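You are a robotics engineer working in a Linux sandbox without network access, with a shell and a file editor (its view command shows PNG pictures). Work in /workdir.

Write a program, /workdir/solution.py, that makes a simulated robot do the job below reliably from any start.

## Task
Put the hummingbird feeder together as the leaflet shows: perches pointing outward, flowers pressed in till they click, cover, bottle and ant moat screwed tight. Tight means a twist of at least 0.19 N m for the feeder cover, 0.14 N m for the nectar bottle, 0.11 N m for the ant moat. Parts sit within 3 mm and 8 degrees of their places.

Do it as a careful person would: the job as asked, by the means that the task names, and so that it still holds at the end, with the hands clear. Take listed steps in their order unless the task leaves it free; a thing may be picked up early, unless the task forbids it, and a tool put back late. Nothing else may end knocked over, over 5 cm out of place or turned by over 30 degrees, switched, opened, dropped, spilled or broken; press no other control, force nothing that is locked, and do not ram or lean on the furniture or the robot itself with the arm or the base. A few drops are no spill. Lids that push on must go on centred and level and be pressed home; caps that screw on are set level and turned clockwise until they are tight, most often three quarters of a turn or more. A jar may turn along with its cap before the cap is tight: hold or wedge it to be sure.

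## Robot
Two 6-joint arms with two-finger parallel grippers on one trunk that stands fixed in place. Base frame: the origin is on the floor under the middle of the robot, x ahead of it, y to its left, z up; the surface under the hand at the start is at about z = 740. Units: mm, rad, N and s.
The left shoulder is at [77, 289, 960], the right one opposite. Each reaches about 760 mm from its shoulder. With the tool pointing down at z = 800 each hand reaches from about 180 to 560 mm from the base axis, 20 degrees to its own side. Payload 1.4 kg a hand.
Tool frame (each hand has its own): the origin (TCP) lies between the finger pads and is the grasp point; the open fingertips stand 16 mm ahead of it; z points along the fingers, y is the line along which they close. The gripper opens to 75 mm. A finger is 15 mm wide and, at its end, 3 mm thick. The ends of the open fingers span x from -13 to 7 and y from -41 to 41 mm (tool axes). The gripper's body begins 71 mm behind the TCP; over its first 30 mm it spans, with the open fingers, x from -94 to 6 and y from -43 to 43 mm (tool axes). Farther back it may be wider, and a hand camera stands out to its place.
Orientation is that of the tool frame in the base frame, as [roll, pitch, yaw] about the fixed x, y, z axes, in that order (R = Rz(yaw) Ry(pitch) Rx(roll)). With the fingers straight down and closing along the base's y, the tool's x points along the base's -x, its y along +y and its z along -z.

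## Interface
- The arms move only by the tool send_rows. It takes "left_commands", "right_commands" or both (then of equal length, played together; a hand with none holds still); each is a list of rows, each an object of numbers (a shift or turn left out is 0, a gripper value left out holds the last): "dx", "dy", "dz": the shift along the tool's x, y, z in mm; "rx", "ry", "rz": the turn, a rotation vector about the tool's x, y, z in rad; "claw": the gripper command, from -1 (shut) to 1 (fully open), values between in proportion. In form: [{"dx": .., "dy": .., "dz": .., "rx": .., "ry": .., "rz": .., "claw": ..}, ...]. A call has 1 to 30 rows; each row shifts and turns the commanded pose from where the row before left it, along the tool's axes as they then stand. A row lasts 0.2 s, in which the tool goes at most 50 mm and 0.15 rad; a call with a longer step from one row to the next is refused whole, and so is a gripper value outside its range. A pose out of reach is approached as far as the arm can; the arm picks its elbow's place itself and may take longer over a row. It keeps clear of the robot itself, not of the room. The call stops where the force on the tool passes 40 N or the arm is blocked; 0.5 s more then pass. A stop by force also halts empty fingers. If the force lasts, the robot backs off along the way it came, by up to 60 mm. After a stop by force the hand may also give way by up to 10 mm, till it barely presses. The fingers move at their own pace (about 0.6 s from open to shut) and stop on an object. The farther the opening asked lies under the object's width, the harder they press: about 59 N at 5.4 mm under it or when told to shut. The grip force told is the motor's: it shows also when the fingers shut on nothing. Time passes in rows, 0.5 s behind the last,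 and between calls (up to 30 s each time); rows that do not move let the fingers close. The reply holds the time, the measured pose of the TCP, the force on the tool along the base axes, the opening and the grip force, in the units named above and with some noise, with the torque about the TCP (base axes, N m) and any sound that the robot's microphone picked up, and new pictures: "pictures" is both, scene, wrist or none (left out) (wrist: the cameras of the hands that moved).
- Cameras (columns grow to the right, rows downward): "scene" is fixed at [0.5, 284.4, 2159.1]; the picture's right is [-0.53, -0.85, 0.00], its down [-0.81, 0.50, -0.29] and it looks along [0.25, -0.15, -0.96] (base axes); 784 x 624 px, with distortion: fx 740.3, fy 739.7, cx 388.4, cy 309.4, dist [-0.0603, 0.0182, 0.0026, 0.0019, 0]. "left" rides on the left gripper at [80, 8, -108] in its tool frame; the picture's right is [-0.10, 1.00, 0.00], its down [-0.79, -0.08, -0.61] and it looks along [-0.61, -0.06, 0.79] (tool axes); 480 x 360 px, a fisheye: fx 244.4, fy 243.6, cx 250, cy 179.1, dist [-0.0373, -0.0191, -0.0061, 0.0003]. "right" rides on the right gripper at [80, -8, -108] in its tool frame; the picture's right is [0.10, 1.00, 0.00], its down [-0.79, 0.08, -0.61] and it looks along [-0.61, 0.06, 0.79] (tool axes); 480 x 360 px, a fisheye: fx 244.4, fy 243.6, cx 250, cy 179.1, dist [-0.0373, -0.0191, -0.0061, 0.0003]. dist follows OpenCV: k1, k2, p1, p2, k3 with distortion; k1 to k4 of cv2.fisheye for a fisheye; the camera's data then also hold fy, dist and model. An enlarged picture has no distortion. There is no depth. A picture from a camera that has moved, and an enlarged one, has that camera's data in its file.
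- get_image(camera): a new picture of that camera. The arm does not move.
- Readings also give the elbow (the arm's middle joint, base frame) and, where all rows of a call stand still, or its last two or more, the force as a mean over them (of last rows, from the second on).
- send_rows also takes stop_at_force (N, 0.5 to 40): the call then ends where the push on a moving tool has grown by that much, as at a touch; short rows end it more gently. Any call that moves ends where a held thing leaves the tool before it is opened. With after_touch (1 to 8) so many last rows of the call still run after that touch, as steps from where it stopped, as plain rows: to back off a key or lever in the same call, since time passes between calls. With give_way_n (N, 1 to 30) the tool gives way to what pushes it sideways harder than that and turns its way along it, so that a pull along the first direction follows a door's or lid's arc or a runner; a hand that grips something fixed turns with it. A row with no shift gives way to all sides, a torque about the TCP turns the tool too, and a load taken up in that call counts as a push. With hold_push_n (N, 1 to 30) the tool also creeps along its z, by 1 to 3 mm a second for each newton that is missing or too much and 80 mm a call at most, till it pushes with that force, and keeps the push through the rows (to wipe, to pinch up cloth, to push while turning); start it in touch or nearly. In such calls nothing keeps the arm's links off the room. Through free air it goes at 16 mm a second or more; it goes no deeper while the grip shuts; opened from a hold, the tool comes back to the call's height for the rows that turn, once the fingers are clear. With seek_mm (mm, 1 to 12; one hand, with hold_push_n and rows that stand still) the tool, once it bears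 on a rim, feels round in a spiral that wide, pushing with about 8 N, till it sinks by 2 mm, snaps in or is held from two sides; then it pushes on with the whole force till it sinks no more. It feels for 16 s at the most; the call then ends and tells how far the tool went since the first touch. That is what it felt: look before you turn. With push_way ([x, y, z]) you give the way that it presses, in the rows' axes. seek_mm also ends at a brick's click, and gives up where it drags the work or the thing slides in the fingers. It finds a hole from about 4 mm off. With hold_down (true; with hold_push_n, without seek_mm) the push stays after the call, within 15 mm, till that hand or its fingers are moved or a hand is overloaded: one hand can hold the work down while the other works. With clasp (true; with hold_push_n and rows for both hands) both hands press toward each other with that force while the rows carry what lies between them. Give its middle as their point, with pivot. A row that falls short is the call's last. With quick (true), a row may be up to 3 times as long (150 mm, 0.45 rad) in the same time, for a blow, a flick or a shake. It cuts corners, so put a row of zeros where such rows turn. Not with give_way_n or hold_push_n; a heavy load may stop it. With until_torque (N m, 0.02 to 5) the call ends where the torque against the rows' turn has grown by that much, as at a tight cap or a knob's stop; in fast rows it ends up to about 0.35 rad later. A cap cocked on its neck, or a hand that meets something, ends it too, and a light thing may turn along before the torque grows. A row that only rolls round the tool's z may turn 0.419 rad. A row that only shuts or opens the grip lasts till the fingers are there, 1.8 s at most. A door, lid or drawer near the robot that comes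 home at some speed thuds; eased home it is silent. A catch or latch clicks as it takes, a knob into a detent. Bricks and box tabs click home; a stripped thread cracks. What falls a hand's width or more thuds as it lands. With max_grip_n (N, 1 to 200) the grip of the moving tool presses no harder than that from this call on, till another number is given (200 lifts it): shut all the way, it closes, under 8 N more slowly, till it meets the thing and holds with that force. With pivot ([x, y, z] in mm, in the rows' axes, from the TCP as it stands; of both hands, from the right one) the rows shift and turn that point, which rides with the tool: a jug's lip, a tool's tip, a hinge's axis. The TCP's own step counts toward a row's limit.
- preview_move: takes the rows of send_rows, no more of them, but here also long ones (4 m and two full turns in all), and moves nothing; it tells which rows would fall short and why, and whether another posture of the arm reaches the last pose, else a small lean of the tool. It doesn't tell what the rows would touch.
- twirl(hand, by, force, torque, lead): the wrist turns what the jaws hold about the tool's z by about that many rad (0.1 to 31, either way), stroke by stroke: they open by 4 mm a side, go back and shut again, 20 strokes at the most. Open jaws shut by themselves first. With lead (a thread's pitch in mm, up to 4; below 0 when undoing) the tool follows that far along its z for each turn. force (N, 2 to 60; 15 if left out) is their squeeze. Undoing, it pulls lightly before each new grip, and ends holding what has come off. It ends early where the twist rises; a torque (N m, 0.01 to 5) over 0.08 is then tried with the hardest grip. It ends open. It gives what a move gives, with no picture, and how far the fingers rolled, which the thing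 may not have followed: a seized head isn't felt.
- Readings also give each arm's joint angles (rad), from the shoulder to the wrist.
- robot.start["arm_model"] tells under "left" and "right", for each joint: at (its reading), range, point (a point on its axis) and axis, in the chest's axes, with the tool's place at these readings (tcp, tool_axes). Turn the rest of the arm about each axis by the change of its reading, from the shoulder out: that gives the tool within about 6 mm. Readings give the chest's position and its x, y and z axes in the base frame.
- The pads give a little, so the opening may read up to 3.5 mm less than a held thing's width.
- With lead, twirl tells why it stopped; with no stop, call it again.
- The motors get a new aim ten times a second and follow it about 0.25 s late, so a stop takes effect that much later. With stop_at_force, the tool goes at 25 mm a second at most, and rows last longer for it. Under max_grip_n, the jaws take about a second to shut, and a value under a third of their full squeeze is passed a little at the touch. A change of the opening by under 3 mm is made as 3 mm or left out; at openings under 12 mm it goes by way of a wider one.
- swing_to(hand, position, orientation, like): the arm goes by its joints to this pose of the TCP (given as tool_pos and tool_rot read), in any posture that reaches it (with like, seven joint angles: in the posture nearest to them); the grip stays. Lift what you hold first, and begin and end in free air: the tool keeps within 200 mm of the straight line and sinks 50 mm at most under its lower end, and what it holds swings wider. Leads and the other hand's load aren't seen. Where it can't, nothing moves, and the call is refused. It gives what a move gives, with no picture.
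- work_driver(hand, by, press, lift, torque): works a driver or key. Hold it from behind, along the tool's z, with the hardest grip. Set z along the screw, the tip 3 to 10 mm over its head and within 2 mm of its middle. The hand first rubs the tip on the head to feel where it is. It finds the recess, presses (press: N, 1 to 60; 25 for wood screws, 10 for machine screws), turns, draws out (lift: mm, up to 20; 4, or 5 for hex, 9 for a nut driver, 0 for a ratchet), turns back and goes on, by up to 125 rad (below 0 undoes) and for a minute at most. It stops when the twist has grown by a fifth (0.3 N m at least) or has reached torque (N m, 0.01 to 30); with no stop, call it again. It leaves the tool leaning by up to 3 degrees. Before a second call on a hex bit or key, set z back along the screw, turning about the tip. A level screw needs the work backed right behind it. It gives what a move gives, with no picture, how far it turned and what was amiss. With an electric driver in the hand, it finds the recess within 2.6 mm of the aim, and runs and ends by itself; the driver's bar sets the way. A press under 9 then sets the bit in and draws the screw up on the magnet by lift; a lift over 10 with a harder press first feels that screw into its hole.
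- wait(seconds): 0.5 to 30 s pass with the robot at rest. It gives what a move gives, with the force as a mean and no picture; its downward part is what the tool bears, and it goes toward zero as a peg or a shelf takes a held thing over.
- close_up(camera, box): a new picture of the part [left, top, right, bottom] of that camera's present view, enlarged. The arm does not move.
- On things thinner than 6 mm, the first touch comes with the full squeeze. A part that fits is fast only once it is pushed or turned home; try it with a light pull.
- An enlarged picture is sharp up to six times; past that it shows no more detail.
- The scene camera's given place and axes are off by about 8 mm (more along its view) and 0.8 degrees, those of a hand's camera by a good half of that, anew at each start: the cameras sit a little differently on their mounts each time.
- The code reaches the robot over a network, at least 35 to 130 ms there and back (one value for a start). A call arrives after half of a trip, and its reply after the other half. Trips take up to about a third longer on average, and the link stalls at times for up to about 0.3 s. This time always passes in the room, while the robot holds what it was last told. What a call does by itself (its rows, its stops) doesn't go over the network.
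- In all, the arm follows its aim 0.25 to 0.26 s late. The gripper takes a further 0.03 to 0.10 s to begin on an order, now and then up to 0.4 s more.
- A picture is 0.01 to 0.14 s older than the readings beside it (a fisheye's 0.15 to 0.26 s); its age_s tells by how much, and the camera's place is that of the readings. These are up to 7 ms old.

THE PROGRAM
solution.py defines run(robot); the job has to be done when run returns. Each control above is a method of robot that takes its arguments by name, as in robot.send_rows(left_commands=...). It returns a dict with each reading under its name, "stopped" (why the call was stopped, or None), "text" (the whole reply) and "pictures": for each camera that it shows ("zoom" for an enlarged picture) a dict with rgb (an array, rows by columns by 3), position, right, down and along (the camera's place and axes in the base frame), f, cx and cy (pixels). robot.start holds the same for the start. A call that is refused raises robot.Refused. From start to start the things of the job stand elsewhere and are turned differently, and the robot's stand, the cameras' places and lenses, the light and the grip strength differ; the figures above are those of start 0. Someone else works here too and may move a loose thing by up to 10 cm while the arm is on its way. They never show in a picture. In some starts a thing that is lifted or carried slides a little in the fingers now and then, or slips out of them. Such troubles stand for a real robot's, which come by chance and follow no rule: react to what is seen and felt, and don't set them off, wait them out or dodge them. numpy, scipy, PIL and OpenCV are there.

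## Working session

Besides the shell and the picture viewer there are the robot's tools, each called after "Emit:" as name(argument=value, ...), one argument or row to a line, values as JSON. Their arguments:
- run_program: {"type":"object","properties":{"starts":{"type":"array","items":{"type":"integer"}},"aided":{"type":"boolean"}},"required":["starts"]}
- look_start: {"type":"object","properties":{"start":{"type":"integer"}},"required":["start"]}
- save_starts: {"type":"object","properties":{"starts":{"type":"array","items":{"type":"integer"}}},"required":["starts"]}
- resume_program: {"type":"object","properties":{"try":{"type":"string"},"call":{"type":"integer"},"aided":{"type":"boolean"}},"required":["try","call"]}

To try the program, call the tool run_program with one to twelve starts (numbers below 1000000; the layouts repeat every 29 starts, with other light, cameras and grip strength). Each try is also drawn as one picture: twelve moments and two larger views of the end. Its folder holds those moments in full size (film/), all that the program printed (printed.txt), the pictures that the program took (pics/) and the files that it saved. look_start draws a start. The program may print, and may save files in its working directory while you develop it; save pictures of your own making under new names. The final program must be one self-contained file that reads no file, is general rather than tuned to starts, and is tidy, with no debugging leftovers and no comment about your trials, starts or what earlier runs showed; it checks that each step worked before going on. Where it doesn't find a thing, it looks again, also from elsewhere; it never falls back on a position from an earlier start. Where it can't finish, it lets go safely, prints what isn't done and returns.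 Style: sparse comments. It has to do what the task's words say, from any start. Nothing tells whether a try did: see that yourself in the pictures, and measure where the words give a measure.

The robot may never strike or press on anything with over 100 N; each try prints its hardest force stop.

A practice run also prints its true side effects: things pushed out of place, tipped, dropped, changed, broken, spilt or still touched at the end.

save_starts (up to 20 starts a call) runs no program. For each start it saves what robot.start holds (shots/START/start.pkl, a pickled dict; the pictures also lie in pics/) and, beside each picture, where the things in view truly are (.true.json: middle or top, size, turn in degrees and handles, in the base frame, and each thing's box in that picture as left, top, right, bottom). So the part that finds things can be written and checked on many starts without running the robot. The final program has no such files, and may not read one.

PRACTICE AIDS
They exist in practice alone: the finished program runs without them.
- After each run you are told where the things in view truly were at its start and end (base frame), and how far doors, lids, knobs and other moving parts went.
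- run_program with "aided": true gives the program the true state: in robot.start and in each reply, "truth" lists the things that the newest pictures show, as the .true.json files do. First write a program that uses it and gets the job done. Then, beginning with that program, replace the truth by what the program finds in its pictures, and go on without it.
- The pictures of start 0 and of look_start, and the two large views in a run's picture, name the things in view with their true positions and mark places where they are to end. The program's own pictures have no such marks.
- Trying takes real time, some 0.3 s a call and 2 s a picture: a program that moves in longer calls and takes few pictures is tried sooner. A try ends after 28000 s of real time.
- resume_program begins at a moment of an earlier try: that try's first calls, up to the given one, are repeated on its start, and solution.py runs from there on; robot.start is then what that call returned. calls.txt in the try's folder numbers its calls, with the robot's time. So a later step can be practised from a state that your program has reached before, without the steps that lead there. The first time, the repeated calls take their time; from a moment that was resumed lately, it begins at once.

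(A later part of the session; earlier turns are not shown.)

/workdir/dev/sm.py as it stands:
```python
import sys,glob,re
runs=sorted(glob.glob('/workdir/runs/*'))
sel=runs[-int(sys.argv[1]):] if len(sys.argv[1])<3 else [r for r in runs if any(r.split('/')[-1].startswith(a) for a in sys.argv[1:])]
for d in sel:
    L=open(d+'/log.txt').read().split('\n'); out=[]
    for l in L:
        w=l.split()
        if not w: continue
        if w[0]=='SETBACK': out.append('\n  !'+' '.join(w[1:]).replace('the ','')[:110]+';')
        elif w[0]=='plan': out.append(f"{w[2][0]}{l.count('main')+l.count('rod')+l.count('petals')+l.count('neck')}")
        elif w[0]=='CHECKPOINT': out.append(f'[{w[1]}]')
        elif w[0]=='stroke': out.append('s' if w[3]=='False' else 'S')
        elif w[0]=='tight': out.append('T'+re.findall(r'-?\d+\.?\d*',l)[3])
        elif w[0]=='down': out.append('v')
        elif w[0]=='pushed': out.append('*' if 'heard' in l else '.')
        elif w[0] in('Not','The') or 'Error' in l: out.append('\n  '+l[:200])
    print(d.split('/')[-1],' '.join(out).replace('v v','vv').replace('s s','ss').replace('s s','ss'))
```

Emit:
run_program(
  starts=[20,22,23,24,25,27,1,2,3,4,5,16],
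  aided=true,
)

```text
start 20: the program ran to its end; ended at 1646 s after 932 calls; force stops 0; side effects: none; picture: runs/048_start20/film.png
truly, at the start (base frame, mm): feeder basin middle [373.0, -131.0, 754.0], turned -3.0 degrees; perch middle [309.0, 223.0, 746.0], turned -72.0 degrees; perch middle [611.0, 50.0, 746.0], turned -82.0 degrees; perch middle [520.0, 260.0, 755.0], turned -176.0 degrees; perch middle [318.0, 294.0, 746.0], turned -67.0 degrees; perch middle [302.0, 8.0, 746.0], turned -80.0 degrees; feeder cover middle [377.0, -373.0, 756.0], turned 49.0 degrees; feeding flower middle [482.0, 66.0, 750.0], turned 166.0 degrees; feeding flower middle [483.0, 416.0, 750.0], turned -146.0 degrees; feeding flower middle [568.0, 153.0, 750.0], turned -44.0 degrees; feeding flower middle [362.0, 429.0, 750.0], turned 74.0 degrees; feeding flower middle [553.0, 336.0, 750.0], turned 95.0 degrees; nectar bottle middle [628.0, -45.0, 768.0], turned -146.0 degrees; ant moat middle [517.0, -411.0, 762.0], turned -70.0 degrees; drying board middle [450.0, 240.0, 750.0], turned -92.0 degrees; bottle block middle [550.0, -300.0, 755.0], turned -90.0 degrees
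truly, at the end (base frame, mm): feeder basin middle [402.0, -161.0, 754.0], turned -95.0 degrees; perch middle [317.0, -154.0, 757.0], turned 175.0 degrees; perch middle [485.0, -114.0, 757.0], turned 31.0 degrees; perch middle [372.0, -245.0, 757.0], turned -113.0 degrees; perch middle [476.0, -221.0, 757.0], turned -41.0 degrees; perch middle [387.0, -72.0, 757.0], turned 103.0 degrees; feeder cover middle [408.0, -161.0, 776.0], turned -123.0 degrees; feeding flower middle [419.0, -119.0, 776.0], turned -121.0 degrees; feeding flower middle [374.0, -189.0, 776.0], turned -140.0 degrees; feeding flower middle [452.0, -159.0, 776.0], turned -152.0 degrees; feeding flower middle [424.0, -202.0, 776.0], turned -36.0 degrees; feeding flower middle [371.0, -137.0, 776.0], turned -17.0 degrees; nectar bottle middle [408.0, -161.0, 860.0], turned -99.0 degrees; ant moat middle [408.0, -161.0, 970.0], turned 132.0 degrees; drying board middle [450.0, 240.0, 750.0], turned -92.0 degrees; bottle block middle [550.0, -300.0, 755.0], turned -90.0 degrees
cpu 203 calls 932 None

start 22: the program ran to its end; ended at 1640 s after 912 calls; force stops 0; side effects: feeder block was pushed out of place; picture: runs/048_start22/film.png
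truly, at the start (base frame, mm): feeder basin middle [609.0, -29.0, 754.0], turned -51.0 degrees; perch middle [438.0, 368.0, 746.0], turned 90.0 degrees; perch middle [455.0, 146.0, 746.0], turned 16.0 degrees; perch middle [660.0, 393.0, 746.0], turned -49.0 degrees; perch middle [479.0, 443.0, 754.0], turned -75.0 degrees; perch middle [418.0, -39.0, 746.0], turned -163.0 degrees; feeder cover middle [454.0, -261.0, 756.0], turned -19.0 degrees; feeding flower middle [455.0, 263.0, 750.0], turned 148.0 degrees; feeding flower middle [679.0, 240.0, 750.0], turned 113.0 degrees; feeding flower middle [426.0, 30.0, 750.0], turned -42.0 degrees; feeding flower middle [530.0, 456.0, 750.0], turned -152.0 degrees; feeding flower middle [446.0, 85.0, 750.0], turned -14.0 degrees; nectar bottle middle [736.0, -447.0, 768.0], turned 29.0 degrees; ant moat middle [480.0, -457.0, 762.0], turned 125.0 degrees; bottle block middle [602.0, -278.0, 755.0], turned -93.0 degrees; drying board middle [550.0, 290.0, 750.0], turned -90.0 degrees
truly, at the end (base frame, mm): feeder basin middle [450.0, -222.0, 754.0], turned -96.0 degrees; perch middle [534.0, -177.0, 757.0], turned 29.0 degrees; perch middle [437.0, -133.0, 757.0], turned 102.0 degrees; perch middle [418.0, -305.0, 757.0], turned -115.0 degrees; perch middle [523.0, -283.0, 757.0], turned -38.0 degrees; perch middle [365.0, -213.0, 757.0], turned 174.0 degrees; feeder cover middle [455.0, -222.0, 776.0], turned 64.0 degrees; feeding flower middle [486.0, -191.0, 776.0], turned 70.0 degrees; feeding flower middle [449.0, -266.0, 776.0], turned 170.0 degrees; feeding flower middle [435.0, -183.0, 776.0], turned 26.0 degrees; feeding flower middle [495.0, -241.0, 776.0], turned -117.0 degrees; feeding flower middle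 [412.0, -230.0, 776.0], turned 49.0 degrees; nectar bottle middle [455.0, -222.0, 860.0], turned 72.0 degrees; ant moat middle [455.0, -222.0, 970.0], turned -158.0 degrees; drying board middle [550.0, 290.0, 750.0], turned -90.0 degrees; bottle block middle [605.0, -317.0, 755.0], turned -55.0 degrees
cpu 183 calls 912 None

start 23: the program ran to its end; ended at 1681 s after 891 calls; force stops 0; side effects: none; picture: runs/048_start23/film.png
truly, at the start (base frame, mm): feeder basin middle [476.0, -14.0, 754.0], turned -156.0 degrees; perch middle [528.0, 142.0, 755.0], turned 70.0 degrees; perch middle [392.0, 207.0, 746.0], turned -99.0 degrees; perch middle [442.0, 468.0, 746.0], turned -117.0 degrees; perch middle [766.0, 248.0, 746.0], turned 34.0 degrees; perch middle [410.0, 368.0, 746.0], turned -88.0 degrees; feeder cover middle [485.0, -223.0, 756.0], turned -84.0 degrees; feeding flower middle [640.0, 120.0, 750.0], turned 98.0 degrees; feeding flower middle [473.0, 212.0, 750.0], turned -23.0 degrees; feeding flower middle [587.0, 462.0, 750.0], turned -116.0 degrees; feeding flower middle [382.0, 137.0, 750.0], turned 52.0 degrees; feeding flower middle [665.0, 172.0, 750.0], turned 89.0 degrees; nectar bottle middle [684.0, -93.0, 768.0], turned -113.0 degrees; ant moat middle [519.0, -362.0, 762.0], turned 166.0 degrees; drying board middle [550.0, 290.0, 750.0], turned -90.0 degrees
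truly, at the end (base frame, mm): feeder basin middle [459.0, -205.0, 754.0], turned 99.0 degrees; perch middle [467.0, -116.0, 757.0], turned 82.0 degrees; perch middle [390.0, -271.0, 757.0], turned -134.0 degrees; perch middle [496.0, -287.0, 757.0], turned -62.0 degrees; perch middle [544.0, -191.0, 757.0], turned 10.0 degrees; perch middle [372.0, -165.0, 757.0], turned 153.0 degrees; feeder cover middle [454.0, -206.0, 776.0], turned -9.0 degrees; feeding flower middle [485.0, -175.0, 776.0], turned 20.0 degrees; feeding flower middle [434.0, -167.0, 776.0], turned 111.0 degrees; feeding flower middle [447.0, -250.0, 776.0], turned 100.0 degrees; feeding flower middle [411.0, -213.0, 776.0], turned 137.0 degrees; feeding flower middle [493.0, -226.0, 776.0], turned -29.0 degrees; nectar bottle middle [454.0, -206.0, 860.0], turned 49.0 degrees; ant moat middle [454.0, -206.0, 970.0], turned -148.0 degrees; drying board middle [550.0, 290.0, 750.0], turned -90.0 degrees
cpu 190 calls 891 None

start 24: the program ran to its end; ended at 1680 s after 915 calls; force stops 0; side effects: none; picture: runs/048_start24/film.png
truly, at the start (base frame, mm): feeder basin middle [518.0, -6.0, 754.0], turned -105.0 degrees; perch middle [350.0, 502.0, 746.0], turned -101.0 degrees; perch middle [300.0, 181.0, 746.0], turned -134.0 degrees; perch middle [530.0, 238.0, 752.0], turned -98.0 degrees; perch middle [351.0, -17.0, 746.0], turned -169.0 degrees; perch middle [598.0, 231.0, 746.0], turned -62.0 degrees; feeder cover middle [357.0, -211.0, 756.0], turned 81.0 degrees; feeding flower middle [318.0, 117.0, 750.0], turned 160.0 degrees; feeding flower middle [375.0, 338.0, 752.0], turned 116.0 degrees; feeding flower middle [296.0, 303.0, 750.0], turned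 -15.0 degrees; feeding flower middle [545.0, 441.0, 750.0], turned 20.0 degrees; feeding flower middle [283.0, -41.0, 750.0], turned -110.0 degrees; nectar bottle middle [678.0, -350.0, 768.0], turned -101.0 degrees; ant moat middle [385.0, -432.0, 762.0], turned 26.0 degrees; drying board middle [450.0, 290.0, 750.0], turned -90.0 degrees
truly, at the end (base frame, mm): feeder basin middle [348.0, -65.0, 754.0], turned 164.0 degrees; perch middle [371.0, 17.0, 757.0], turned 74.0 degrees; perch middle [378.0, -156.0, 757.0], turned -70.0 degrees; perch middle [438.0, -67.0, 757.0], turned 2.0 degrees; perch middle [271.0, -20.0, 757.0], turned 146.0 degrees; perch middle [275.0, -127.0, 757.0], turned -141.0 degrees; feeder cover middle [347.0, -70.0, 776.0], turned 140.0 degrees; feeding flower middle [375.0, -37.0, 776.0], turned -129.0 degrees; feeding flower middle [388.0, -87.0, 776.0], turned 47.0 degrees; feeding flower middle [323.0, -33.0, 776.0], turned -57.0 degrees; feeding flower middle [344.0, -114.0, 776.0], turned 77.0 degrees; feeding flower middle [304.0, -81.0, 776.0], turned 162.0 degrees; nectar bottle middle [347.0, -70.0, 860.0], turned 57.0 degrees; ant moat middle [347.0, -70.0, 970.0], turned 122.0 degrees; drying board middle [451.0, 290.0, 750.0], turned -90.0 degrees; bottle block middle [595.0, -301.0, 755.0], turned -63.0 degrees
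cpu 188 calls 915 None

start 25: the program ran to its end; ended at 1885 s after 983 calls; force stops 0; side effects: none; picture: runs/048_start25/film.png
truly, at the start (base frame, mm): feeder basin middle [513.0, 18.0, 754.0], turned 0.0 degrees; perch middle [383.0, 201.0, 746.0], turned -20.0 degrees; perch middle [431.0, 545.0, 746.0], turned -166.0 degrees; perch middle [391.0, 65.0, 746.0], turned 91.0 degrees; perch middle [652.0, 107.0, 746.0], turned 91.0 degrees; perch middle [639.0, -6.0, 746.0], turned -123.0 degrees; feeder cover middle [383.0, -323.0, 756.0], turned -174.0 degrees; feeding flower middle [343.0, 351.0, 750.0], turned 173.0 degrees; feeding flower middle [403.0, 402.0, 750.0], turned 126.0 degrees; feeding flower middle [657.0, 196.0, 750.0], turned -107.0 degrees; feeding flower middle [613.0, 436.0, 750.0], turned 127.0 degrees; feeding flower middle [371.0, 486.0, 750.0], turned -47.0 degrees; nectar bottle middle [649.0, -275.0, 768.0], turned -160.0 degrees; ant moat middle [512.0, -298.0, 762.0], turned -29.0 degrees; drying board middle [499.0, 328.0, 750.0], turned -92.0 degrees; bottle block middle [607.0, -183.0, 755.0], turned -102.0 degrees
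truly, at the end (base frame, mm): feeder basin middle [417.0, -101.0, 754.0], turned 165.0 degrees; perch middle [339.0, -57.0, 757.0], turned 148.0 degrees; perch middle [346.0, -165.0, 757.0], turned -139.0 degrees; perch middle [506.0, -101.0, 757.0], turned 4.0 degrees; perch middle [438.0, -18.0, 757.0], turned 76.0 degrees; perch middle [449.0, -191.0, 757.0], turned -68.0 degrees; feeder cover middle [416.0, -106.0, 776.0], turned -119.0 degrees; feeding flower middle [424.0, -63.0, 776.0], turned -96.0 degrees; feeding flower middle [459.0, -101.0, 776.0], turned -112.0 degrees; feeding flower middle [377.0, -85.0, 776.0], turned 112.0 degrees; feeding flower middle [384.0, -137.0, 776.0], turned 118.0 degrees; feeding flower middle [435.0, -146.0, 776.0], turned 163.0 degrees; nectar bottle middle [416.0, -106.0, 860.0], turned 20.0 degrees; ant moat middle [416.0, -106.0, 970.0], turned -113.0 degrees; drying board middle [499.0, 328.0, 750.0], turned -92.0 degrees
cpu 248 calls 983 None

start 27: the program ran to its end; ended at 1841 s after 994 calls; force stops 0; side effects: none; picture: runs/048_start27/film.png
truly, at the start (base frame, mm): feeder basin middle [624.0, 101.0, 754.0], turned -107.0 degrees; perch middle [620.0, 488.0, 755.0], turned 136.0 degrees; perch middle [416.0, 240.0, 746.0], turned 32.0 degrees; perch middle [464.0, 405.0, 746.0], turned 115.0 degrees; perch middle [390.0, 506.0, 746.0], turned -178.0 degrees; perch middle [415.0, 132.0, 746.0], turned 100.0 degrees; feeder cover middle [436.0, -250.0, 756.0], turned 23.0 degrees; feeding flower middle [459.0, 453.0, 750.0], turned -2.0 degrees; feeding flower middle [566.0, 557.0, 750.0], turned 149.0 degrees; feeding flower middle [382.0, 328.0, 750.0], turned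 84.0 degrees; feeding flower middle [409.0, 383.0, 750.0], turned 155.0 degrees; feeding flower middle [645.0, 347.0, 750.0], turned 80.0 degrees; nectar bottle middle [414.0, 33.0, 768.0], turned 80.0 degrees; ant moat middle [501.0, -108.0, 762.0], turned 80.0 degrees; drying board middle [550.0, 390.0, 750.0], turned -90.0 degrees
truly, at the end (base frame, mm): feeder basin middle [469.0, -206.0, 754.0], turned 130.0 degrees; perch middle [444.0, -298.0, 757.0], turned -104.0 degrees; perch middle [430.0, -125.0, 757.0], turned 113.0 degrees; perch middle [374.0, -216.0, 757.0], turned -176.0 degrees; perch middle [542.0, -257.0, 757.0], turned -31.0 degrees; perch middle [534.0, -150.0, 757.0], turned 41.0 degrees; feeder cover middle [465.0, -209.0, 776.0], turned 162.0 degrees; feeding flower middle [509.0, -209.0, 776.0], turned -160.0 degrees; feeding flower middle [479.0, -251.0, 776.0], turned -128.0 degrees; feeding flower middle [479.0, -167.0, 776.0], turned 104.0 degrees; feeding flower middle [429.0, -235.0, 776.0], turned -160.0 degrees; feeding flower middle [429.0, -183.0, 776.0], turned 147.0 degrees; nectar bottle middle [465.0, -209.0, 860.0], turned -96.0 degrees; ant moat middle [465.0, -209.0, 970.0], turned -142.0 degrees; drying board middle [550.0, 390.0, 750.0], turned -90.0 degrees
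cpu 205 calls 994 None

start 1: the program ran to its end; ended at 1817 s after 1113 calls; force stops 0; side effects: none; picture: runs/048_start1/film.png
truly, at the start (base frame, mm): feeder basin middle [540.0, -44.0, 754.0], turned -79.0 degrees; perch middle [387.0, 34.0, 746.0], turned -84.0 degrees; perch middle [340.0, 139.0, 746.0], turned -39.0 degrees; perch middle [581.0, 466.0, 746.0], turned 72.0 degrees; perch middle [328.0, -68.0, 746.0], turned 144.0 degrees; perch middle [621.0, 138.0, 746.0], turned 39.0 degrees; feeder cover middle [390.0, -247.0, 756.0], turned -70.0 degrees; feeding flower middle [368.0, 414.0, 750.0], turned -27.0 degrees; feeding flower middle [410.0, 189.0, 762.0], turned -44.0 degrees; feeding flower middle [408.0, -86.0, 750.0], turned -88.0 degrees; feeding flower middle [340.0, 260.0, 750.0], turned -147.0 degrees; feeding flower middle [522.0, -178.0, 750.0], turned 88.0 degrees; nectar bottle middle [694.0, -297.0, 768.0], turned 33.0 degrees; ant moat middle [502.0, -474.0, 762.0], turned -124.0 degrees; drying board middle [450.0, 240.0, 750.0], turned -90.0 degrees; bottle block middle [599.0, -362.0, 755.0], turned -83.0 degrees
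truly, at the end (base frame, mm): feeder basin middle [375.0, -72.0, 754.0], turned -81.0 degrees; perch middle [291.0, -85.0, 757.0], turned -170.0 degrees; perch middle [462.0, -112.0, 757.0], turned -27.0 degrees; perch middle [340.0, 10.0, 757.0], turned 116.0 degrees; perch middle [366.0, -161.0, 757.0], turned -99.0 degrees; perch middle [445.0, -7.0, 757.0], turned 45.0 degrees; feeder cover middle [381.0, -71.0, 776.0], turned -101.0 degrees; feeding flower middle [411.0, -103.0, 776.0], turned -114.0 degrees; feeding flower middle [375.0, -27.0, 776.0], turned 25.0 degrees; feeding flower middle [359.0, -109.0, 776.0], turned 114.0 degrees; feeding flower middle [421.0, -52.0, 776.0], turned -156.0 degrees; feeding flower middle [338.0, -62.0, 776.0], turned 37.0 degrees; nectar bottle middle [381.0, -71.0, 860.0], turned -111.0 degrees; ant moat middle [381.0, -71.0, 970.0], turned -179.0 degrees; drying board middle [453.0, 244.0, 750.0], turned -90.0 degrees; bottle block middle [599.0, -362.0, 755.0], turned -83.0 degrees
cpu 247 calls 1113 None

start 2: the program ran to its end; ended at 1518 s after 806 calls; force stops 0; side effects: none; picture: runs/048_start2/film.png
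truly, at the start (base frame, mm): feeder basin middle [472.0, 32.0, 754.0], turned -151.0 degrees; perch middle [329.0, 561.0, 746.0], turned 121.0 degrees; perch middle [248.0, 433.0, 746.0], turned -118.0 degrees; perch middle [269.0, 97.0, 746.0], turned -57.0 degrees; perch middle [565.0, 274.0, 746.0], turned 23.0 degrees; perch middle [265.0, 196.0, 746.0], turned 51.0 degrees; feeder cover middle [343.0, -212.0, 756.0], turned -105.0 degrees; feeding flower middle [516.0, 442.0, 750.0], turned 45.0 degrees; feeding flower middle [253.0, 367.0, 750.0], turned 100.0 degrees; feeding flower middle [491.0, 506.0, 750.0], turned -52.0 degrees; feeding flower middle [519.0, 183.0, 750.0], turned -19.0 degrees; feeding flower middle [315.0, 244.0, 750.0], turned 2.0 degrees; nectar bottle middle [587.0, -176.0, 768.0], turned 91.0 degrees; ant moat middle [377.0, -377.0, 762.0], turned 106.0 degrees; bottle block middle [509.0, -165.0, 755.0], turned -94.0 degrees; drying board middle [400.0, 340.0, 750.0], turned -90.0 degrees
truly, at the end (base frame, mm): feeder basin middle [311.0, -83.0, 754.0], turned -39.0 degrees; perch middle [403.0, -56.0, 757.0], turned 15.0 degrees; perch middle [364.0, -155.0, 757.0], turned -57.0 degrees; perch middle [319.0, 12.0, 757.0], turned 87.0 degrees; perch middle [258.0, -150.0, 757.0], turned -128.0 degrees; perch middle [230.0, -46.0, 757.0], turned 158.0 degrees; feeder cover middle [315.0, -79.0, 776.0], turned 93.0 degrees; feeding flower middle [278.0, -55.0, 776.0], turned 68.0 degrees; feeding flower middle [281.0, -107.0, 776.0], turned 54.0 degrees; feeding flower middle [331.0, -120.0, 776.0], turned -9.0 degrees; feeding flower middle [359.0, -77.0, 776.0], turned -110.0 degrees; feeding flower middle [326.0,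 -37.0, 776.0], turned -25.0 degrees; nectar bottle middle [315.0, -79.0, 860.0], turned 65.0 degrees; ant moat middle [315.0, -79.0, 970.0], turned 130.0 degrees; drying board middle [400.0, 340.0, 750.0], turned -90.0 degrees; bottle block middle [509.0, -165.0, 755.0], turned -94.0 degrees
cpu 172 calls 806 None

start 3: the program ran to its end; ended at 1462 s after 803 calls; force stops 0; side effects: none; picture: runs/048_start3/film.png
truly, at the start (base frame, mm): feeder basin middle [545.0, 0.0, 754.0], turned -90.0 degrees; perch middle [366.0, 279.0, 746.0], turned -19.0 degrees; perch middle [640.0, 473.0, 746.0], turned 113.0 degrees; perch middle [343.0, 202.0, 746.0], turned 143.0 degrees; perch middle [614.0, 144.0, 746.0], turned 140.0 degrees; perch middle [649.0, 220.0, 746.0], turned 55.0 degrees; feeder cover middle [401.0, -197.0, 756.0], turned -78.0 degrees; feeding flower middle [372.0, 381.0, 750.0], turned -173.0 degrees; feeding flower middle [415.0, 465.0, 750.0], turned 140.0 degrees; feeding flower middle [404.0, -51.0, 750.0], turned 143.0 degrees; feeding flower middle [425.0, 407.0, 752.0], turned 114.0 degrees; feeding flower middle [580.0, 240.0, 750.0], turned 75.0 degrees; nectar bottle middle [566.0, -159.0, 768.0], turned -80.0 degrees; ant moat middle [436.0, -380.0, 762.0], turned -127.0 degrees; bottle block middle [615.0, -256.0, 755.0], turned -92.0 degrees; drying board middle [500.0, 290.0, 750.0], turned -90.0 degrees
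truly, at the end (base frame, mm): feeder basin middle [376.0, 27.0, 754.0], turned 106.0 degrees; perch middle [422.0, -50.0, 757.0], turned -56.0 degrees; perch middle [315.0, -46.0, 757.0], turned -128.0 degrees; perch middle [375.0, 116.0, 757.0], turned 87.0 degrees; perch middle [458.0, 50.0, 757.0], turned 15.0 degrees; perch middle [285.0, 57.0, 757.0], turned 160.0 degrees; feeder cover middle [371.0, 25.0, 776.0], turned -114.0 degrees; feeding flower middle [414.0, 34.0, 776.0], turned -61.0 degrees; feeding flower middle [393.0, -13.0, 776.0], turned 156.0 degrees; feeding flower middle [331.0, 43.0, 776.0], turned 144.0 degrees; feeding flower middle [341.0, -7.0, 776.0], turned -85.0 degrees; feeding flower middle [376.0, 69.0, 776.0], turned -20.0 degrees; nectar bottle middle [371.0, 25.0, 860.0], turned -50.0 degrees; ant moat middle [371.0, 25.0, 970.0], turned 149.0 degrees; drying board middle [501.0, 290.0, 750.0], turned -91.0 degrees
cpu 178 calls 803 None

start 4: the program ran to its end; ended at 1917 s after 975 calls; force stops 0; side effects: none; picture: runs/048_start4/film.png
truly, at the start (base frame, mm): feeder basin middle [441.0, -101.0, 754.0], turned -87.0 degrees; perch middle [363.0, 290.0, 746.0], turned -103.0 degrees; perch middle [670.0, 199.0, 746.0], turned -81.0 degrees; perch middle [421.0, 33.0, 746.0], turned -109.0 degrees; perch middle [401.0, 155.0, 746.0], turned -28.0 degrees; perch middle [676.0, 137.0, 746.0], turned 71.0 degrees; feeder cover middle [682.0, -535.0, 756.0], turned 34.0 degrees; feeding flower middle [425.0, 231.0, 752.0], turned 49.0 degrees; feeding flower middle [610.0, 283.0, 750.0], turned -70.0 degrees; feeding flower middle [559.0, 394.0, 750.0], turned 72.0 degrees; feeding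 flower middle [335.0, 138.0, 750.0], turned 174.0 degrees; feeding flower middle [581.0, 138.0, 750.0], turned -9.0 degrees; nectar bottle middle [633.0, -253.0, 768.0], turned 171.0 degrees; ant moat middle [417.0, -413.0, 762.0], turned -39.0 degrees; drying board middle [500.0, 240.0, 750.0], turned -90.0 degrees; bottle block middle [623.0, -341.0, 755.0], turned -89.0 degrees
truly, at the end (base frame, mm): feeder basin middle [393.0, -132.0, 754.0], turned 30.0 degrees; perch middle [307.0, -91.0, 757.0], turned 157.0 degrees; perch middle [436.0, -206.0, 757.0], turned -59.0 degrees; perch middle [479.0, -108.0, 757.0], turned 12.0 degrees; perch middle [503.0, -441.0, 746.0], turned 142.0 degrees; perch middle [400.0, -37.0, 757.0], turned 84.0 degrees; feeder cover middle [390.0, -127.0, 776.0], turned -46.0 degrees; feeding flower middle [434.0, -121.0, 776.0], turned 44.0 degrees; feeding flower middle [409.0, -167.0, 776.0], turned -163.0 degrees; feeding flower middle [358.0, -158.0, 776.0], turned 88.0 degrees; feeding flower middle [398.0, -84.0, 776.0], turned 125.0 degrees; feeding flower middle [351.0, -106.0, 776.0], turned -127.0 degrees; nectar bottle middle [390.0, -127.0, 860.0], turned -127.0 degrees; ant moat middle [390.0, -127.0, 970.0], turned -109.0 degrees; drying board middle [500.0, 240.0, 750.0], turned -90.0 degrees; bottle block middle [623.0, -341.0, 755.0], turned -89.0 degrees
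cpu 297 calls 975 None

start 5: the program ran to its end; ended at 1725 s after 939 calls; force stops 0; side effects: none; picture: runs/048_start5/film.png
truly, at the start (base frame, mm): feeder basin middle [535.0, 122.0, 754.0], turned -174.0 degrees; perch middle [296.0, 228.0, 746.0], turned 149.0 degrees; perch middle [668.0, 218.0, 746.0], turned 94.0 degrees; perch middle [345.0, 126.0, 746.0], turned -68.0 degrees; perch middle [333.0, 556.0, 746.0], turned -79.0 degrees; perch middle [339.0, 35.0, 746.0], turned -37.0 degrees; feeder cover middle [389.0, -180.0, 756.0], turned 178.0 degrees; feeding flower middle [311.0, 485.0, 750.0], turned -35.0 degrees; feeding flower middle [560.0, 422.0, 750.0], turned 118.0 degrees; feeding flower middle [326.0, 328.0, 750.0], turned 169.0 degrees; feeding flower middle [426.0, 586.0, 750.0], turned 169.0 degrees; feeding flower middle [531.0, 356.0, 750.0], turned 135.0 degrees; nectar bottle middle [594.0, -28.0, 768.0], turned -130.0 degrees; ant moat middle [436.0, -25.0, 762.0], turned -55.0 degrees; bottle block middle [569.0, -124.0, 755.0], turned -79.0 degrees; drying board middle [450.0, 390.0, 750.0], turned -90.0 degrees
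truly, at the end (base frame, mm): feeder basin middle [363.0, -158.0, 754.0], turned 20.0 degrees; perch middle [290.0, -209.0, 757.0], turned -141.0 degrees; perch middle [393.0, -238.0, 757.0], turned -69.0 degrees; perch middle [285.0, -102.0, 757.0], turned 147.0 degrees; perch middle [385.0, -65.0, 757.0], turned 75.0 degrees; perch middle [452.0, -149.0, 757.0], turned 3.0 degrees; feeder cover middle [361.0, -153.0, 776.0], turned 82.0 degrees; feeding flower middle [322.0, -173.0, 776.0], turned -21.0 degrees; feeding flower middle [405.0, -159.0, 776.0], turned -12.0 degrees; feeding flower middle [330.0, -122.0, 776.0], turned 91.0 degrees; feeding flower middle [368.0, -196.0, 776.0], turned 23.0 degrees; feeding flower middle [381.0, -113.0, 776.0], turned -40.0 degrees; nectar bottle middle [361.0, -153.0, 860.0], turned -86.0 degrees; ant moat middle [361.0, -153.0, 970.0], turned 121.0 degrees; drying board middle [450.0, 390.0, 750.0], turned -90.0 degrees
cpu 208 calls 939 None

start 16: the program ran to its end; ended at 2057 s after 1080 calls; force stops 0; side effects: none; picture: runs/048_start16/film.png
truly, at the start (base frame, mm): feeder basin middle [455.0, 30.0, 754.0], turned 100.0 degrees; perch middle [376.0, 303.0, 746.0], turned 108.0 degrees; perch middle [685.0, 172.0, 746.0], turned -72.0 degrees; perch middle [356.0, 396.0, 746.0], turned 66.0 degrees; perch middle [687.0, 90.0, 746.0], turned -83.0 degrees; perch middle [424.0, 571.0, 746.0], turned 123.0 degrees; feeder cover middle [454.0, -398.0, 756.0], turned -50.0 degrees; feeding flower middle [592.0, 150.0, 750.0], turned 79.0 degrees; feeding flower middle [420.0, 489.0, 750.0], turned 40.0 degrees; feeding flower middle [382.0, 201.0, 750.0], turned -28.0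 degrees; feeding flower middle [593.0, 268.0, 752.0], turned 126.0 degrees; feeding flower middle [623.0, 392.0, 750.0], turned -39.0 degrees; nectar bottle middle [693.0, 5.0, 768.0], turned -56.0 degrees; ant moat middle [696.0, -144.0, 762.0], turned -156.0 degrees; bottle block middle [600.0, -200.0, 755.0], turned -90.0 degrees; drying board middle [512.0, 340.0, 750.0], turned -86.0 degrees
truly, at the end (base frame, mm): feeder basin middle [453.0, -143.0, 754.0], turned -133.0 degrees; perch middle [377.0, -191.0, 757.0], turned -151.0 degrees; perch middle [547.0, -155.0, 757.0], turned 3.0 degrees; perch middle [496.0, -64.0, 757.0], turned 64.0 degrees; perch middle [475.0, -236.0, 757.0], turned -77.0 degrees; perch middle [390.0, -84.0, 757.0], turned 137.0 degrees; feeder cover middle [457.0, -146.0, 776.0], turned -49.0 degrees; feeding flower middle [424.0, -175.0, 776.0], turned -106.0 degrees; feeding flower middle [419.0, -124.0, 776.0], turned 53.0 degrees; feeding flower middle [467.0, -104.0, 776.0], turned -159.0 degrees; feeding flower middle [474.0, -187.0, 776.0], turned 38.0 degrees; feeding flower middle [501.0, -143.0, 776.0], turned -171.0 degrees; nectar bottle middle [457.0, -146.0, 860.0], turned -65.0 degrees; ant moat middle [457.0, -146.0, 970.0], turned 137.0 degrees; drying board middle [512.0, 340.0, 750.0], turned -86.0 degrees
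cpu 389 calls 1080 None
```

```bash
cd /workdir/dev; python sm.py 048 2>&1 | cut -c1-260; OMP_NUM_THREADS=1 python t41.py 048 | tail -20
```

```text
048_start1 [47] p1 p1 p1 p1 f1 f1 b1 b1 c1 c1 vv s S s T20.6 [185] p1 p1 vv v . [229] p1 p1 vv . [260] p2 p2 p1 p1 vv . [307] p1 p1 vv vv vv vv vv vv vv vv 
  !543 perch did not go in; p2 p1 p1 vv . [579] p2 p2 p1 p1 vv v . [638] f1 f1 vv * [668] f1 f1 vv * [698] f1 f1 vv * [734] f1 
  !737 flower is not where it was; f1 f1 vv * [771] f1 f1 vv * [811] b2 b2 b1 b1 vv ssss S s T10.82 [948] m1 m1 m1 vv ssssss S s T162.75 [1105] 
  The feeder is put together.
048_start16 [52] b1 b1 c1 c1 vv s S s T20.71 [134] p1 p1 p1 p1 vv . [182] p1 p1 p1 p1 vv . [229] p1 p1 vv . [262] s p1 p1 vv v . [316] s p1 p1 vv . 
  !367 perch did not go home; p1 vv . 
  !390 perch did not go home; p1 vv . 
  !407 perch did not go home; p1 vv . 
  !427 perch is not where it was; p0 p0 p1 p1 vv . [476] f1 
  !480 flower is not where it was; f1 f1 vv * [517] f2 f1 
  !527 left hand met something; f1 f1 vv * [558] f1 f1 vv v * [609] f1 f1 f2 f2 f1 f1 vv * [682] f1 f1 f1 f1 vv * [749] b2 b2 b1 b1 vv ssss S s T11.47 [882] m2 m2 m1 m1 vv ssssssss S s T163.46 [1073] 
  The feeder is put together.
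048_start2 [49] b1 b1 c1 c1 vv s S s T20.54 [129] p1 p1 vv . [156] p1 p1 vv . [188] p2 p2 p1 p1 vv . [239] s p2 p2 p1 p1 vv . [294] p1 p2 p1 p1 vv . [337] f1 f1 vv * [364] f1 f1 vv * [393] f1 
  !400 flower is not where it was; f1 f1 vv * [431] f1 f1 vv * [458] f2 f2 f1 f1 vv * [519] b2 b2 b1 b1 vv ssss S s T11.42 [659] m1 m1 vv ssssss S s T161.81 [799] 
  The feeder is put together.
048_start20 [50] c1 c1 vv s S s T20.62 [116] p1 p1 vv vv . [191] p2 p2 p1 p1 vv v . [259] p1 p1 vv . [297] p2 p2 p1 p1 vv v . [362] p2 p2 p1 p1 vv . [408] f1 f1 vv * [450] f1 f1 vv * [478] f1 f1 vv v * [539] f1 f1 vv * [583] f1 f1 vv * [625] b1 b1 vv ssss S s 
  The feeder is put together.
048_start22 [50] c1 c1 b1 b1 c1 c1 vv s S s T20.54 [147] p1 p1 vv . [178] p2 p2 p1 p1 vv v . [242] p2 p2 p1 p1 vv . [292] p1 p1 p1 p1 vv . [336] p2 p2 p1 p1 vv . [393] f1 f1 vv * [422] f1 f1 vv * [460] f1 f1 vv * [493] f2 f2 f1 f1 vv * [556] f2 f2 f1 f1 vv * [
  The feeder is put together.
048_start23 [48] c1 c1 b1 b1 c1 c1 vv s S s T20.48 [141] p1 p1 vv . [168] p1 p1 vv . [202] p1 p1 p1 p1 vv . [253] p2 p2 p1 p1 vv v . [312] p2 p2 p1 p1 vv . [362] f1 f1 vv * [392] f1 f1 vv * [429] f1 f1 vv * [468] f2 f2 f1 f1 vv * [520] f2 f2 f1 f1 vv * [578] b
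  !580 bottle is not where it was; b1 b1 vv ssss S s T10.65 [716] m1 m1 vv sssssssss S s T163.89 [883] 
  The feeder is put together.
048_start24 [49] p1 p1 f1 f1 
  !81 right hand met something; f1 
  !86 right hand met something; f1 b1 b1 c1 c1 c1 vv s S s T20.29 [184] p1 p1 vv v . [241] p1 p1 vv . [265] p2 p2 p1 p1 p1 p1 vv . [330] p2 p2 p1 p1 vv . [379] s p1 p1 vv . [418] f1 f1 vv * [446] f1 f1 vv * [475] f1 f1 vv * [508] f1 f1 vv * [539] f1 f2 f2 f1 f
  !609 bottle is not where it was; b1 b1 vv ssss S s T11.48 [748] m1 
  !756 right hand met something; m1 m1 vv sssssss S s T163.68 [908] 
  The feeder is put together.
048_start25 [50] b1 b1 c1 c1 vv s S s T20.45 [132] p1 p1 vv v . [181] p1 p1 p1 p1 vv . [234] s p1 p1 vv . [275] p1 p1 p1 p1 vv . [318] p2 p2 p1 p1 vv . [371] f2 f2 f1 f1 vv * [424] f1 f1 vv * [463] f3 f3 f2 f2 f1 f1 vv * [538] f1 f1 vv * [568] f1 f2 f1 f1 vv v
  The feeder is put together.
048_start27 [53] c1 c1 m1 m1 b1 b1 c1 c1 vv s S s T20.55 [170] p1 p1 vv . [209] p2 p2 p1 p1 vv . [255] p1 p1 p1 p1 vv . [311] p1 p1 p2 p2 p1 p1 vv . [383] p2 p2 p1 p1 vv . [436] f1 f1 vv * [467] f2 f2 f1 f1 vv * [519] f2 f2 f1 f1 vv * [585] f2 f2 f1 f1 vv * [6
  !808 right arm wasstopped: out of reach; S s T10.93 [835] m1 m1 vv sssssss S s T163.96 [988] 
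  The feeder is put together.
048_start3 [54] f1 f1 b1 b1 c1 c1 vv s S s T20.62 [150] p1 p1 vv . [179] p1 p1 vv . [209] p1 p1 vv . [239] p2 p2 p1 p1 vv . [285] p1 p1 p1 p1 vv . [328] f1 f1 vv * [354] f1 f1 f1 vv * [389] f1 f1 vv * [423] f1 f1 vv * [456] f1 f1 vv * [487] b2 b2 b1 b1 vv ssss
  The feeder is put together.
048_start4 [50] b1 b1 c1 c1 vv s S s T20.44 [127] p1 p1 vv . [162] p2 p2 p1 p1 vv . [211] p1 p1 p1 p1 vv . [259] p1 p1 vv . [289] p1 p1 p1 p1 vv . [343] f1 f1 vv * [377] f2 f2 f1 f1 vv * [429] f1 f1 vv * [466] f1 f1 vv * [504] f2 f2 f2 f1 f1 vv v * [575] b1 b1
  !711 right arm wasstopped: out of reach; m1 vv sssssss S s T163.19 [871] p1 p1 p1 
  !917 perch is not where it was; [928] [933] 
  !933 no way was found to take perch to its place; 
  !940 no way was found to take perch to its place; 
  !946 no way was found to take perch to its place; 
  !951 no way was found to take perch to its place; 
  !956 no way was found to take perch to its place; 
  !961 no way was found to take perch to its place; 
  !966 no way was found to take perch to its place; 
  !971 no way was found to take perch to its place; 
  Not finished: no way was found to take the perch to its place. Not fitted: perch
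048_start5 [54] c1 c1 b1 b1 c1 c1 vv s S s T20.71 [148] p1 p1 vv . [187] p1 p1 vv . [214] p2 p2 p1 p1 vv vv vv . [367] p1 p1 p1 p1 vv . [412] s p1 p1 vv . [456] f1 f3 f3 f2 f2 f1 f1 vv * [533] f1 f1 f1 vv * [572] f1 f1 vv * [609] f1 f1 vv * [641] f1 f1 vv * [6
  The feeder is put together.
8_start1 c+0.3/2.8 p-0.5/2.9 p+0.1/-1.1 p+1.3/-0.4 p+0.5/-0.6 p+0.6/0.3 p+0.2/0.1 p+0.8/0.4 p+1.2/0.6 p-1.9/4.4 p+0.7/0.6 p-3.3/4.6 p+0.9/1.2 p-3.1/4.8 p+1.1/0.7 p-0.5/4.0 p+1.1/0.4 f+0.6/1.6 f+0.4/0.4 f+0.1/-0.0 f+0.2/1.2 f+0.9/-0.4 b+0.6/0.2 m+1.0/0.0
_start16 c+0.8/3.2 p+0.6/-0.9 p+0.3/1.2 p+0.6/2.0 p-1.1/3.2 p+1.7/1.5 p+0.6/0.5 p+1.1/1.2 p+1.5/1.0 p+1.2/1.5 p+0.5/-0.6 f+1.4/1.1 f+0.1/0.3 f-1.7/3.7 f+0.8/1.3 f+0.6/0.4 f+1.0/1.5 b+0.9/1.3 m+0.7/0.6
8_start2 c+0.2/3.0 p+0.7/-0.0 p+0.9/1.1 p+0.2/0.9 p+0.3/0.9 p+0.5/-0.3 f+0.2/0.7 f+0.4/0.2 f+0.3/0.4 f+0.4/0.3 f+0.6/-0.6 b+0.5/1.4 m+0.2/-0.3
_start20 c+1.3/3.0 p-1.7/4.2 p-0.6/3.6 p+0.5/-0.1 p-0.4/4.2 p+1.0/0.7 p+0.3/-0.5 p-0.3/3.8 p+0.5/-1.2 p+1.7/0.6 f+0.9/0.3 f+1.1/1.0 f-2.3/5.1 f+1.1/2.5 f+1.2/-0.6 f+0.5/1.0 b+1.0/0.0 m+0.6/0.2
_start22 c+0.8/2.6 p+0.2/0.6 p-1.5/4.3 p+0.7/0.7 p+0.6/0.1 p+0.2/1.0 p+0.2/1.8 f+0.3/0.9 f+1.1/0.8 f+0.5/-0.1 f+0.7/1.2 f+0.5/-0.2 b+0.3/0.7 m+0.6/-0.6
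_start23 c+0.6/3.0 p+0.1/1.6 p+0.8/-0.9 p+0.9/1.3 p-0.8/4.5 p+0.5/0.2 p+0.2/0.5 f+0.5/-0.4 f+0.5/1.3 f+0.5/-0.1 f+0.3/-0.1 f+0.6/0.0 b+0.4/0.7 m+0.8/-0.2
_start24 c+0.4/2.9 p-0.5/3.2 p+0.4/1.2 p+0.2/-0.7 p+0.8/-0.7 p+0.0/0.8 p+1.0/-0.7 f+0.4/0.8 f+1.3/0.7 f+1.3/0.1 f+0.3/0.6 f+1.1/-0.1 b+0.2/0.5 m+0.5/0.9
_start25 c+1.8/2.8 p-0.2/3.2 p+0.4/0.2 p+1.3/0.8 p+0.6/1.4 p+1.0/1.8 p+0.6/-1.6 f+0.3/1.0 f+0.7/1.2 f+0.9/-1.4 f+0.1/1.2 f-0.9/3.1 f-1.1/5.8 f+0.6/-0.2 b+1.0/1.2 m+1.0/1.8
_start27 c+0.1/2.9 p+0.5/-0.7 p+0.3/1.7 p+0.3/-1.2 p+0.6/0.8 p+0.6/0.9 f+0.6/-0.6 f+1.0/0.8 f+0.6/-1.0 f+0.8/-0.6 f-0.3/2.9 f+0.4/1.6 b+0.6/1.7 m+0.8/0.8
8_start3 c+0.7/3.0 p+1.2/0.1 p+0.1/0.2 p+0.2/0.0 p+0.7/0.9 p+0.3/0.1 f+0.2/-0.2 f+0.3/-0.4 f+0.3/-0.2 f+1.2/0.7 f+0.7/2.3 b+0.9/1.2 m+0.9/0.6
8_start4 c+1.0/2.9 p+0.6/2.5 p+0.1/-0.2 p+1.1/0.5 p+1.3/-0.1 p+0.6/0.2 f+1.0/-0.2 f+0.4/0.2 f+0.3/0.4 f+0.2/0.5 f-0.4/2.9 f+0.6/0.2 b+1.7/0.5 m+1.3/2.2
8_start5 c+2.6/3.1 p+0.5/0.3 p+0.6/-0.2 p-0.9/3.7 p-0.8/3.8 p-0.5/3.9 p-0.9/4.1 p+0.1/0.4 p+0.2/0.2 p+0.4/-0.6 f+0.5/0.6 f+0.3/0.7 f+0.7/1.6 f+0.5/-0.4 f+0.8/-0.2 b+1.1/1.2 m+0.9/-0.1
perch True 70 [[0.6, 1.2], [0.4, 1.5], [0.5, 0.7]]
perch False 18 [[0.8, 2.3], [3.9, 4.6], [0.5, 0.7]]
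flower True 60 [[0.6, 1.1], [0.4, 1.3], [0.4, 0.7]]
flower False 6 [[1.0, 2.0], [3.4, 5.5], [0.4, 0.5]]
cover True 12 [[0.7, 1.7], [3.0, 3.1], [0.5, 0.6]]
bottle True 12 [[0.8, 1.0], [0.9, 1.4], [0.4, 0.6]]
moat True 12 [[0.8, 1.0], [0.4, 1.7], [0.5, 0.6]]
```

```bash
cd /workdir/dev; cat lg seg; ./lg 048_start4 200 | tail -90
```

```text
#!/bin/bash
d=$(ls -d /workdir/runs/* | tail -1); [ -n "$1" ] && { d=/workdir/runs/$1; [ -d $d ] || d=$(ls -d /workdir/runs/$1* | tail -1); }
sed -e 's/np.int64//g; s/array//g; s/  */ /g' $d/log.txt | cut -c1-${2:-170}
#!/bin/bash
# seg run a b : log lines between call numbers
./lg $1 ${4:-150} | awk -v a=$2 -v b=$3 '{if($2 ~ /^[0-9]+$/) n=$2} n>=a && n<=b' | grep -v '^Setback'
 slip 23.6
 look 871 right moat True [12.64 0. 0.93 63.81] [ 404.9 -138.9 968.6] 1.8
 tight 871 [ 0.12 0.04 163.19 0.92 -1.16 21.6 ]
CHECKPOINT 871 None
 refind 874 [ 0.76 138.65 -0.88]
 look 876 right moat True [34.67 10. 0.73 12.7 ] [ 405.3 -137.8 968.2] 1.1
 look 877 right perch False [ 0.27 -53.76] [ 316.5 -121.2 756.7] 0.7
 look 878 right perch None 0 [486.9 -97.7 756.2] 0.2
 look 879 right perch False [ 0.31 -49.25] [ 363. -216.6 756.6] 0.8
 look 880 right perch False [ 0.27 -42.36] [ 468.1 -202. 756.8] 0.3
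 look 881 right flower None 0 [ 448.2 -126.9 775.2] 0.8
 review [('cover', [True], ([20.7, 0.1, -0.1])), ('bottle', [True], ([11.8, 0.4, -0.1])), ('moat', [True], ([163.1, 0.3, -0.5])), ('perch', [False], ([15.8, 0.6, 0.3])), ('perch', [None], ([15.2, -0.3
 discover scene perch [ 352. -211. 745.] [ 0.96 73.5 19.78] True
 discover scene perch [ 321. -104. 745.] [ 0.97 73.24 11.91] True
 discover scene perch [ 463. -213. 745.] [ 0.98 73.32 7.88] True
 look 888 right basin True [ 9.82 0. 0.71 20.39] [ 399.3 -136.1 753.3] 0.0
 look 889 right perch True [26.68 0. 0.89 51.52] [ 352. -208.1 754.9] 174.6
 check perch True [ -3.04 -0.4 -0.16 -175.55 2.04 -4.89]
 look 891 right basin True [ 4.03 0. 0.61 24.65] [ 400.5 -137.1 753.3] 0.0
 look 892 right perch True [ 0. 0. 0.95 59.91] [ 351.9 -206. 752.8] 1.0
 check perch True [-4.46 -1.38 -3.11 0.3 0.99 -0.31]
 look 893 right basin True [16.61 0. 0.66 40.94] [ 400.7 -136.9 753.2] 0.0
 look 894 right perch True [ 0.32 0. 0.95 59.62] [ 351.8 -206.4 753.4] 1.1
 check perch True [-3.63 -1.17 -2.53 0.42 1.01 -0.32]
 plan 894 perch [('right', 'main', 31, 31, ([ 508., -460., 770.]))]
 look 896 right perch True [ 2.2 0. 0.91 55.53] [ 351.5 -208.1 754.7] 0.4
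 around basin [ 7.97 0. 0.77 22.07]
 look 899 right perch True [ 2.46 0. 0.91 54.39] [ 351.8 -208.1 755.8] 0.4
 aimed 903 [-1.34 -0.02 0.77 -0.12 -0.01 -0.11]
 gripped 904 perch 15.1 15.6 0.1 [-4.9, -1.8, 2.3]
 way out [-25.98 15. 25. ]
 look 906 right perch True [ 0.22 0. 0.77 28.77] [ 327.8 -193.1 778.6] 0.3
 plan 906 perch [('right', 'main', 30, 30, ([ 508., -450., 770.]))]
 look 908 right perch True [ 1.76 0. 0.93 50.54] [ 502.1 -449.5 774.9] 1.0
 look 914 right perch True [31.4 0. 0.95 75.85] [ 499.6 -441.9 744.5] 26.6
 plan 914 perch [('left', 'rough', 44, 44, ([404., 62., 769.])), ('left', 'main', 4, 27, ([460., 41., 766.]))]
 look 917 left perch False [ 0.73 32.34 1.59] [ 321.3 -107.1 752.8] 3.7
Setback: the perch is not where it was
SETBACK 917 the perch is not where it was
 discover left perch [ 315. -107. 745.] [ 0.76 37.39 2.02] True
 look 924 right basin True [ 0.37 0. 0.75 111.38] [ 383. -125.9 753.3] 0.0
 look 925 right perch True [ 0. 0. 0.97 62.56] [ 433.3 -204.1 752.7] 2.4
 check perch True [-1.97 1.2 -3.18 -2.05 1.17 1.28]
 look 927 right basin True [ 2.98 0. 0.99 22.29] [ 382.4 -125.8 753.3] 0.0
 look 928 right perch True [ 4.68 0. 0.91 61.86] [ 432.4 -205.8 755.3] 3.4
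 check perch True [-0.17 -0.02 -1.19 3.36 -0.66 1.07]
CHECKPOINT 928 None
 look 932 right basin True [ 1.48 0. 1. 41.4 ] [ 381.9 -125.3 753.4] 0.0
 look 933 right perch True [15.08 0. 0.77 37.15] [304. -91.1 753.6] 0.8
 check perch True [ 0.41 0.56 -2.46 -0.12 0.78 1.44]
CHECKPOINT 933 None
 present 0 [inf inf inf inf inf inf inf inf inf]
Setback: no way was found to take the perch to its place
SETBACK 933 no way was found to take the perch to its place
 present 0 [inf inf inf inf inf inf inf inf inf]
 look 937 right perch True [ 0.58 0. 0.93 69.39] [ 499.6 -441.2 744.7] 26.6
 look 940 right perch True [ 9.03 0. 0.94 63.06] [ 500. -440.6 745.5] 26.9
Setback: no way was found to take the perch to its place
SETBACK 940 no way was found to take the perch to its place
 present 0 [inf inf inf inf inf inf inf inf inf]
 look 944 right perch True [ 1.18 0. 0.92 68.27] [ 499.9 -440.7 745.5] 26.9
 look 946 right perch True [ 7.26 0. 0.97 71.74] [ 500.2 -440.5 745.8] 26.9
Setback: no way was found to take the perch to its place
SETBACK 946 no way was found to take the perch to its place
 present 0 [inf inf inf inf inf inf inf inf inf]
 look 949 right perch True [ 1.02 0. 0.95 73.92] [ 500.1 -440.5 745.8] 26.9
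 look 951 right perch True [ 5.08 0. 0.96 69.67] [ 500.3 -440.4 745.9] 27.0
Setback: no way was found to take the perch to its place
SETBACK 951 no way was found to take the perch to its place
 present 0 [inf inf inf inf inf inf inf inf inf]
 look 954 right perch True [ 5.35 0. 0.94 72.96] [ 500. -440.4 745.8] 26.9
 look 956 right perch True [ 9.11 0. 0.96 71.68] [ 500. -440.2 745.8] 26.9
Setback: no way was found to take the perch to its place
SETBACK 956 no way was found to take the perch to its place
 present 0 [inf inf inf inf inf inf inf inf inf]
 look 959 right perch True [ 6.94 0. 0.92 68.93] [ 499.9 -440.4 745.8] 26.9
 look 961 right perch True [10.87 0. 0.96 74.59] [ 500.1 -440.4 745.9] 26.9
Setback: no way was found to take the perch to its place
SETBACK 961 no way was found to take the perch to its place
 present 0 [inf inf inf inf inf inf inf inf inf]
 look 964 right perch True [ 2.76 0. 0.92 68.36] [ 500.1 -440.4 745.8] 26.9
 look 966 right perch True [ 3.81 0. 0.91 64.57] [ 500.1 -440.4 745.9] 27.0
Setback: no way was found to take the perch to its place
SETBACK 966 no way was found to take the perch to its place
 present 0 [inf inf inf inf inf inf inf inf inf]
 look 969 right perch True [ 1.91 0. 0.91 67.37] [ 500. -440.4 745.8] 26.9
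 look 971 right perch True [ 4.59 0. 0.96 70.1 ] [ 500.1 -440.3 745.8] 27.0
Setback: no way was found to take the perch to its place
SETBACK 971 no way was found to take the perch to its place
Not finished: no way was found to take the perch to its place. Not fitted: perch
```

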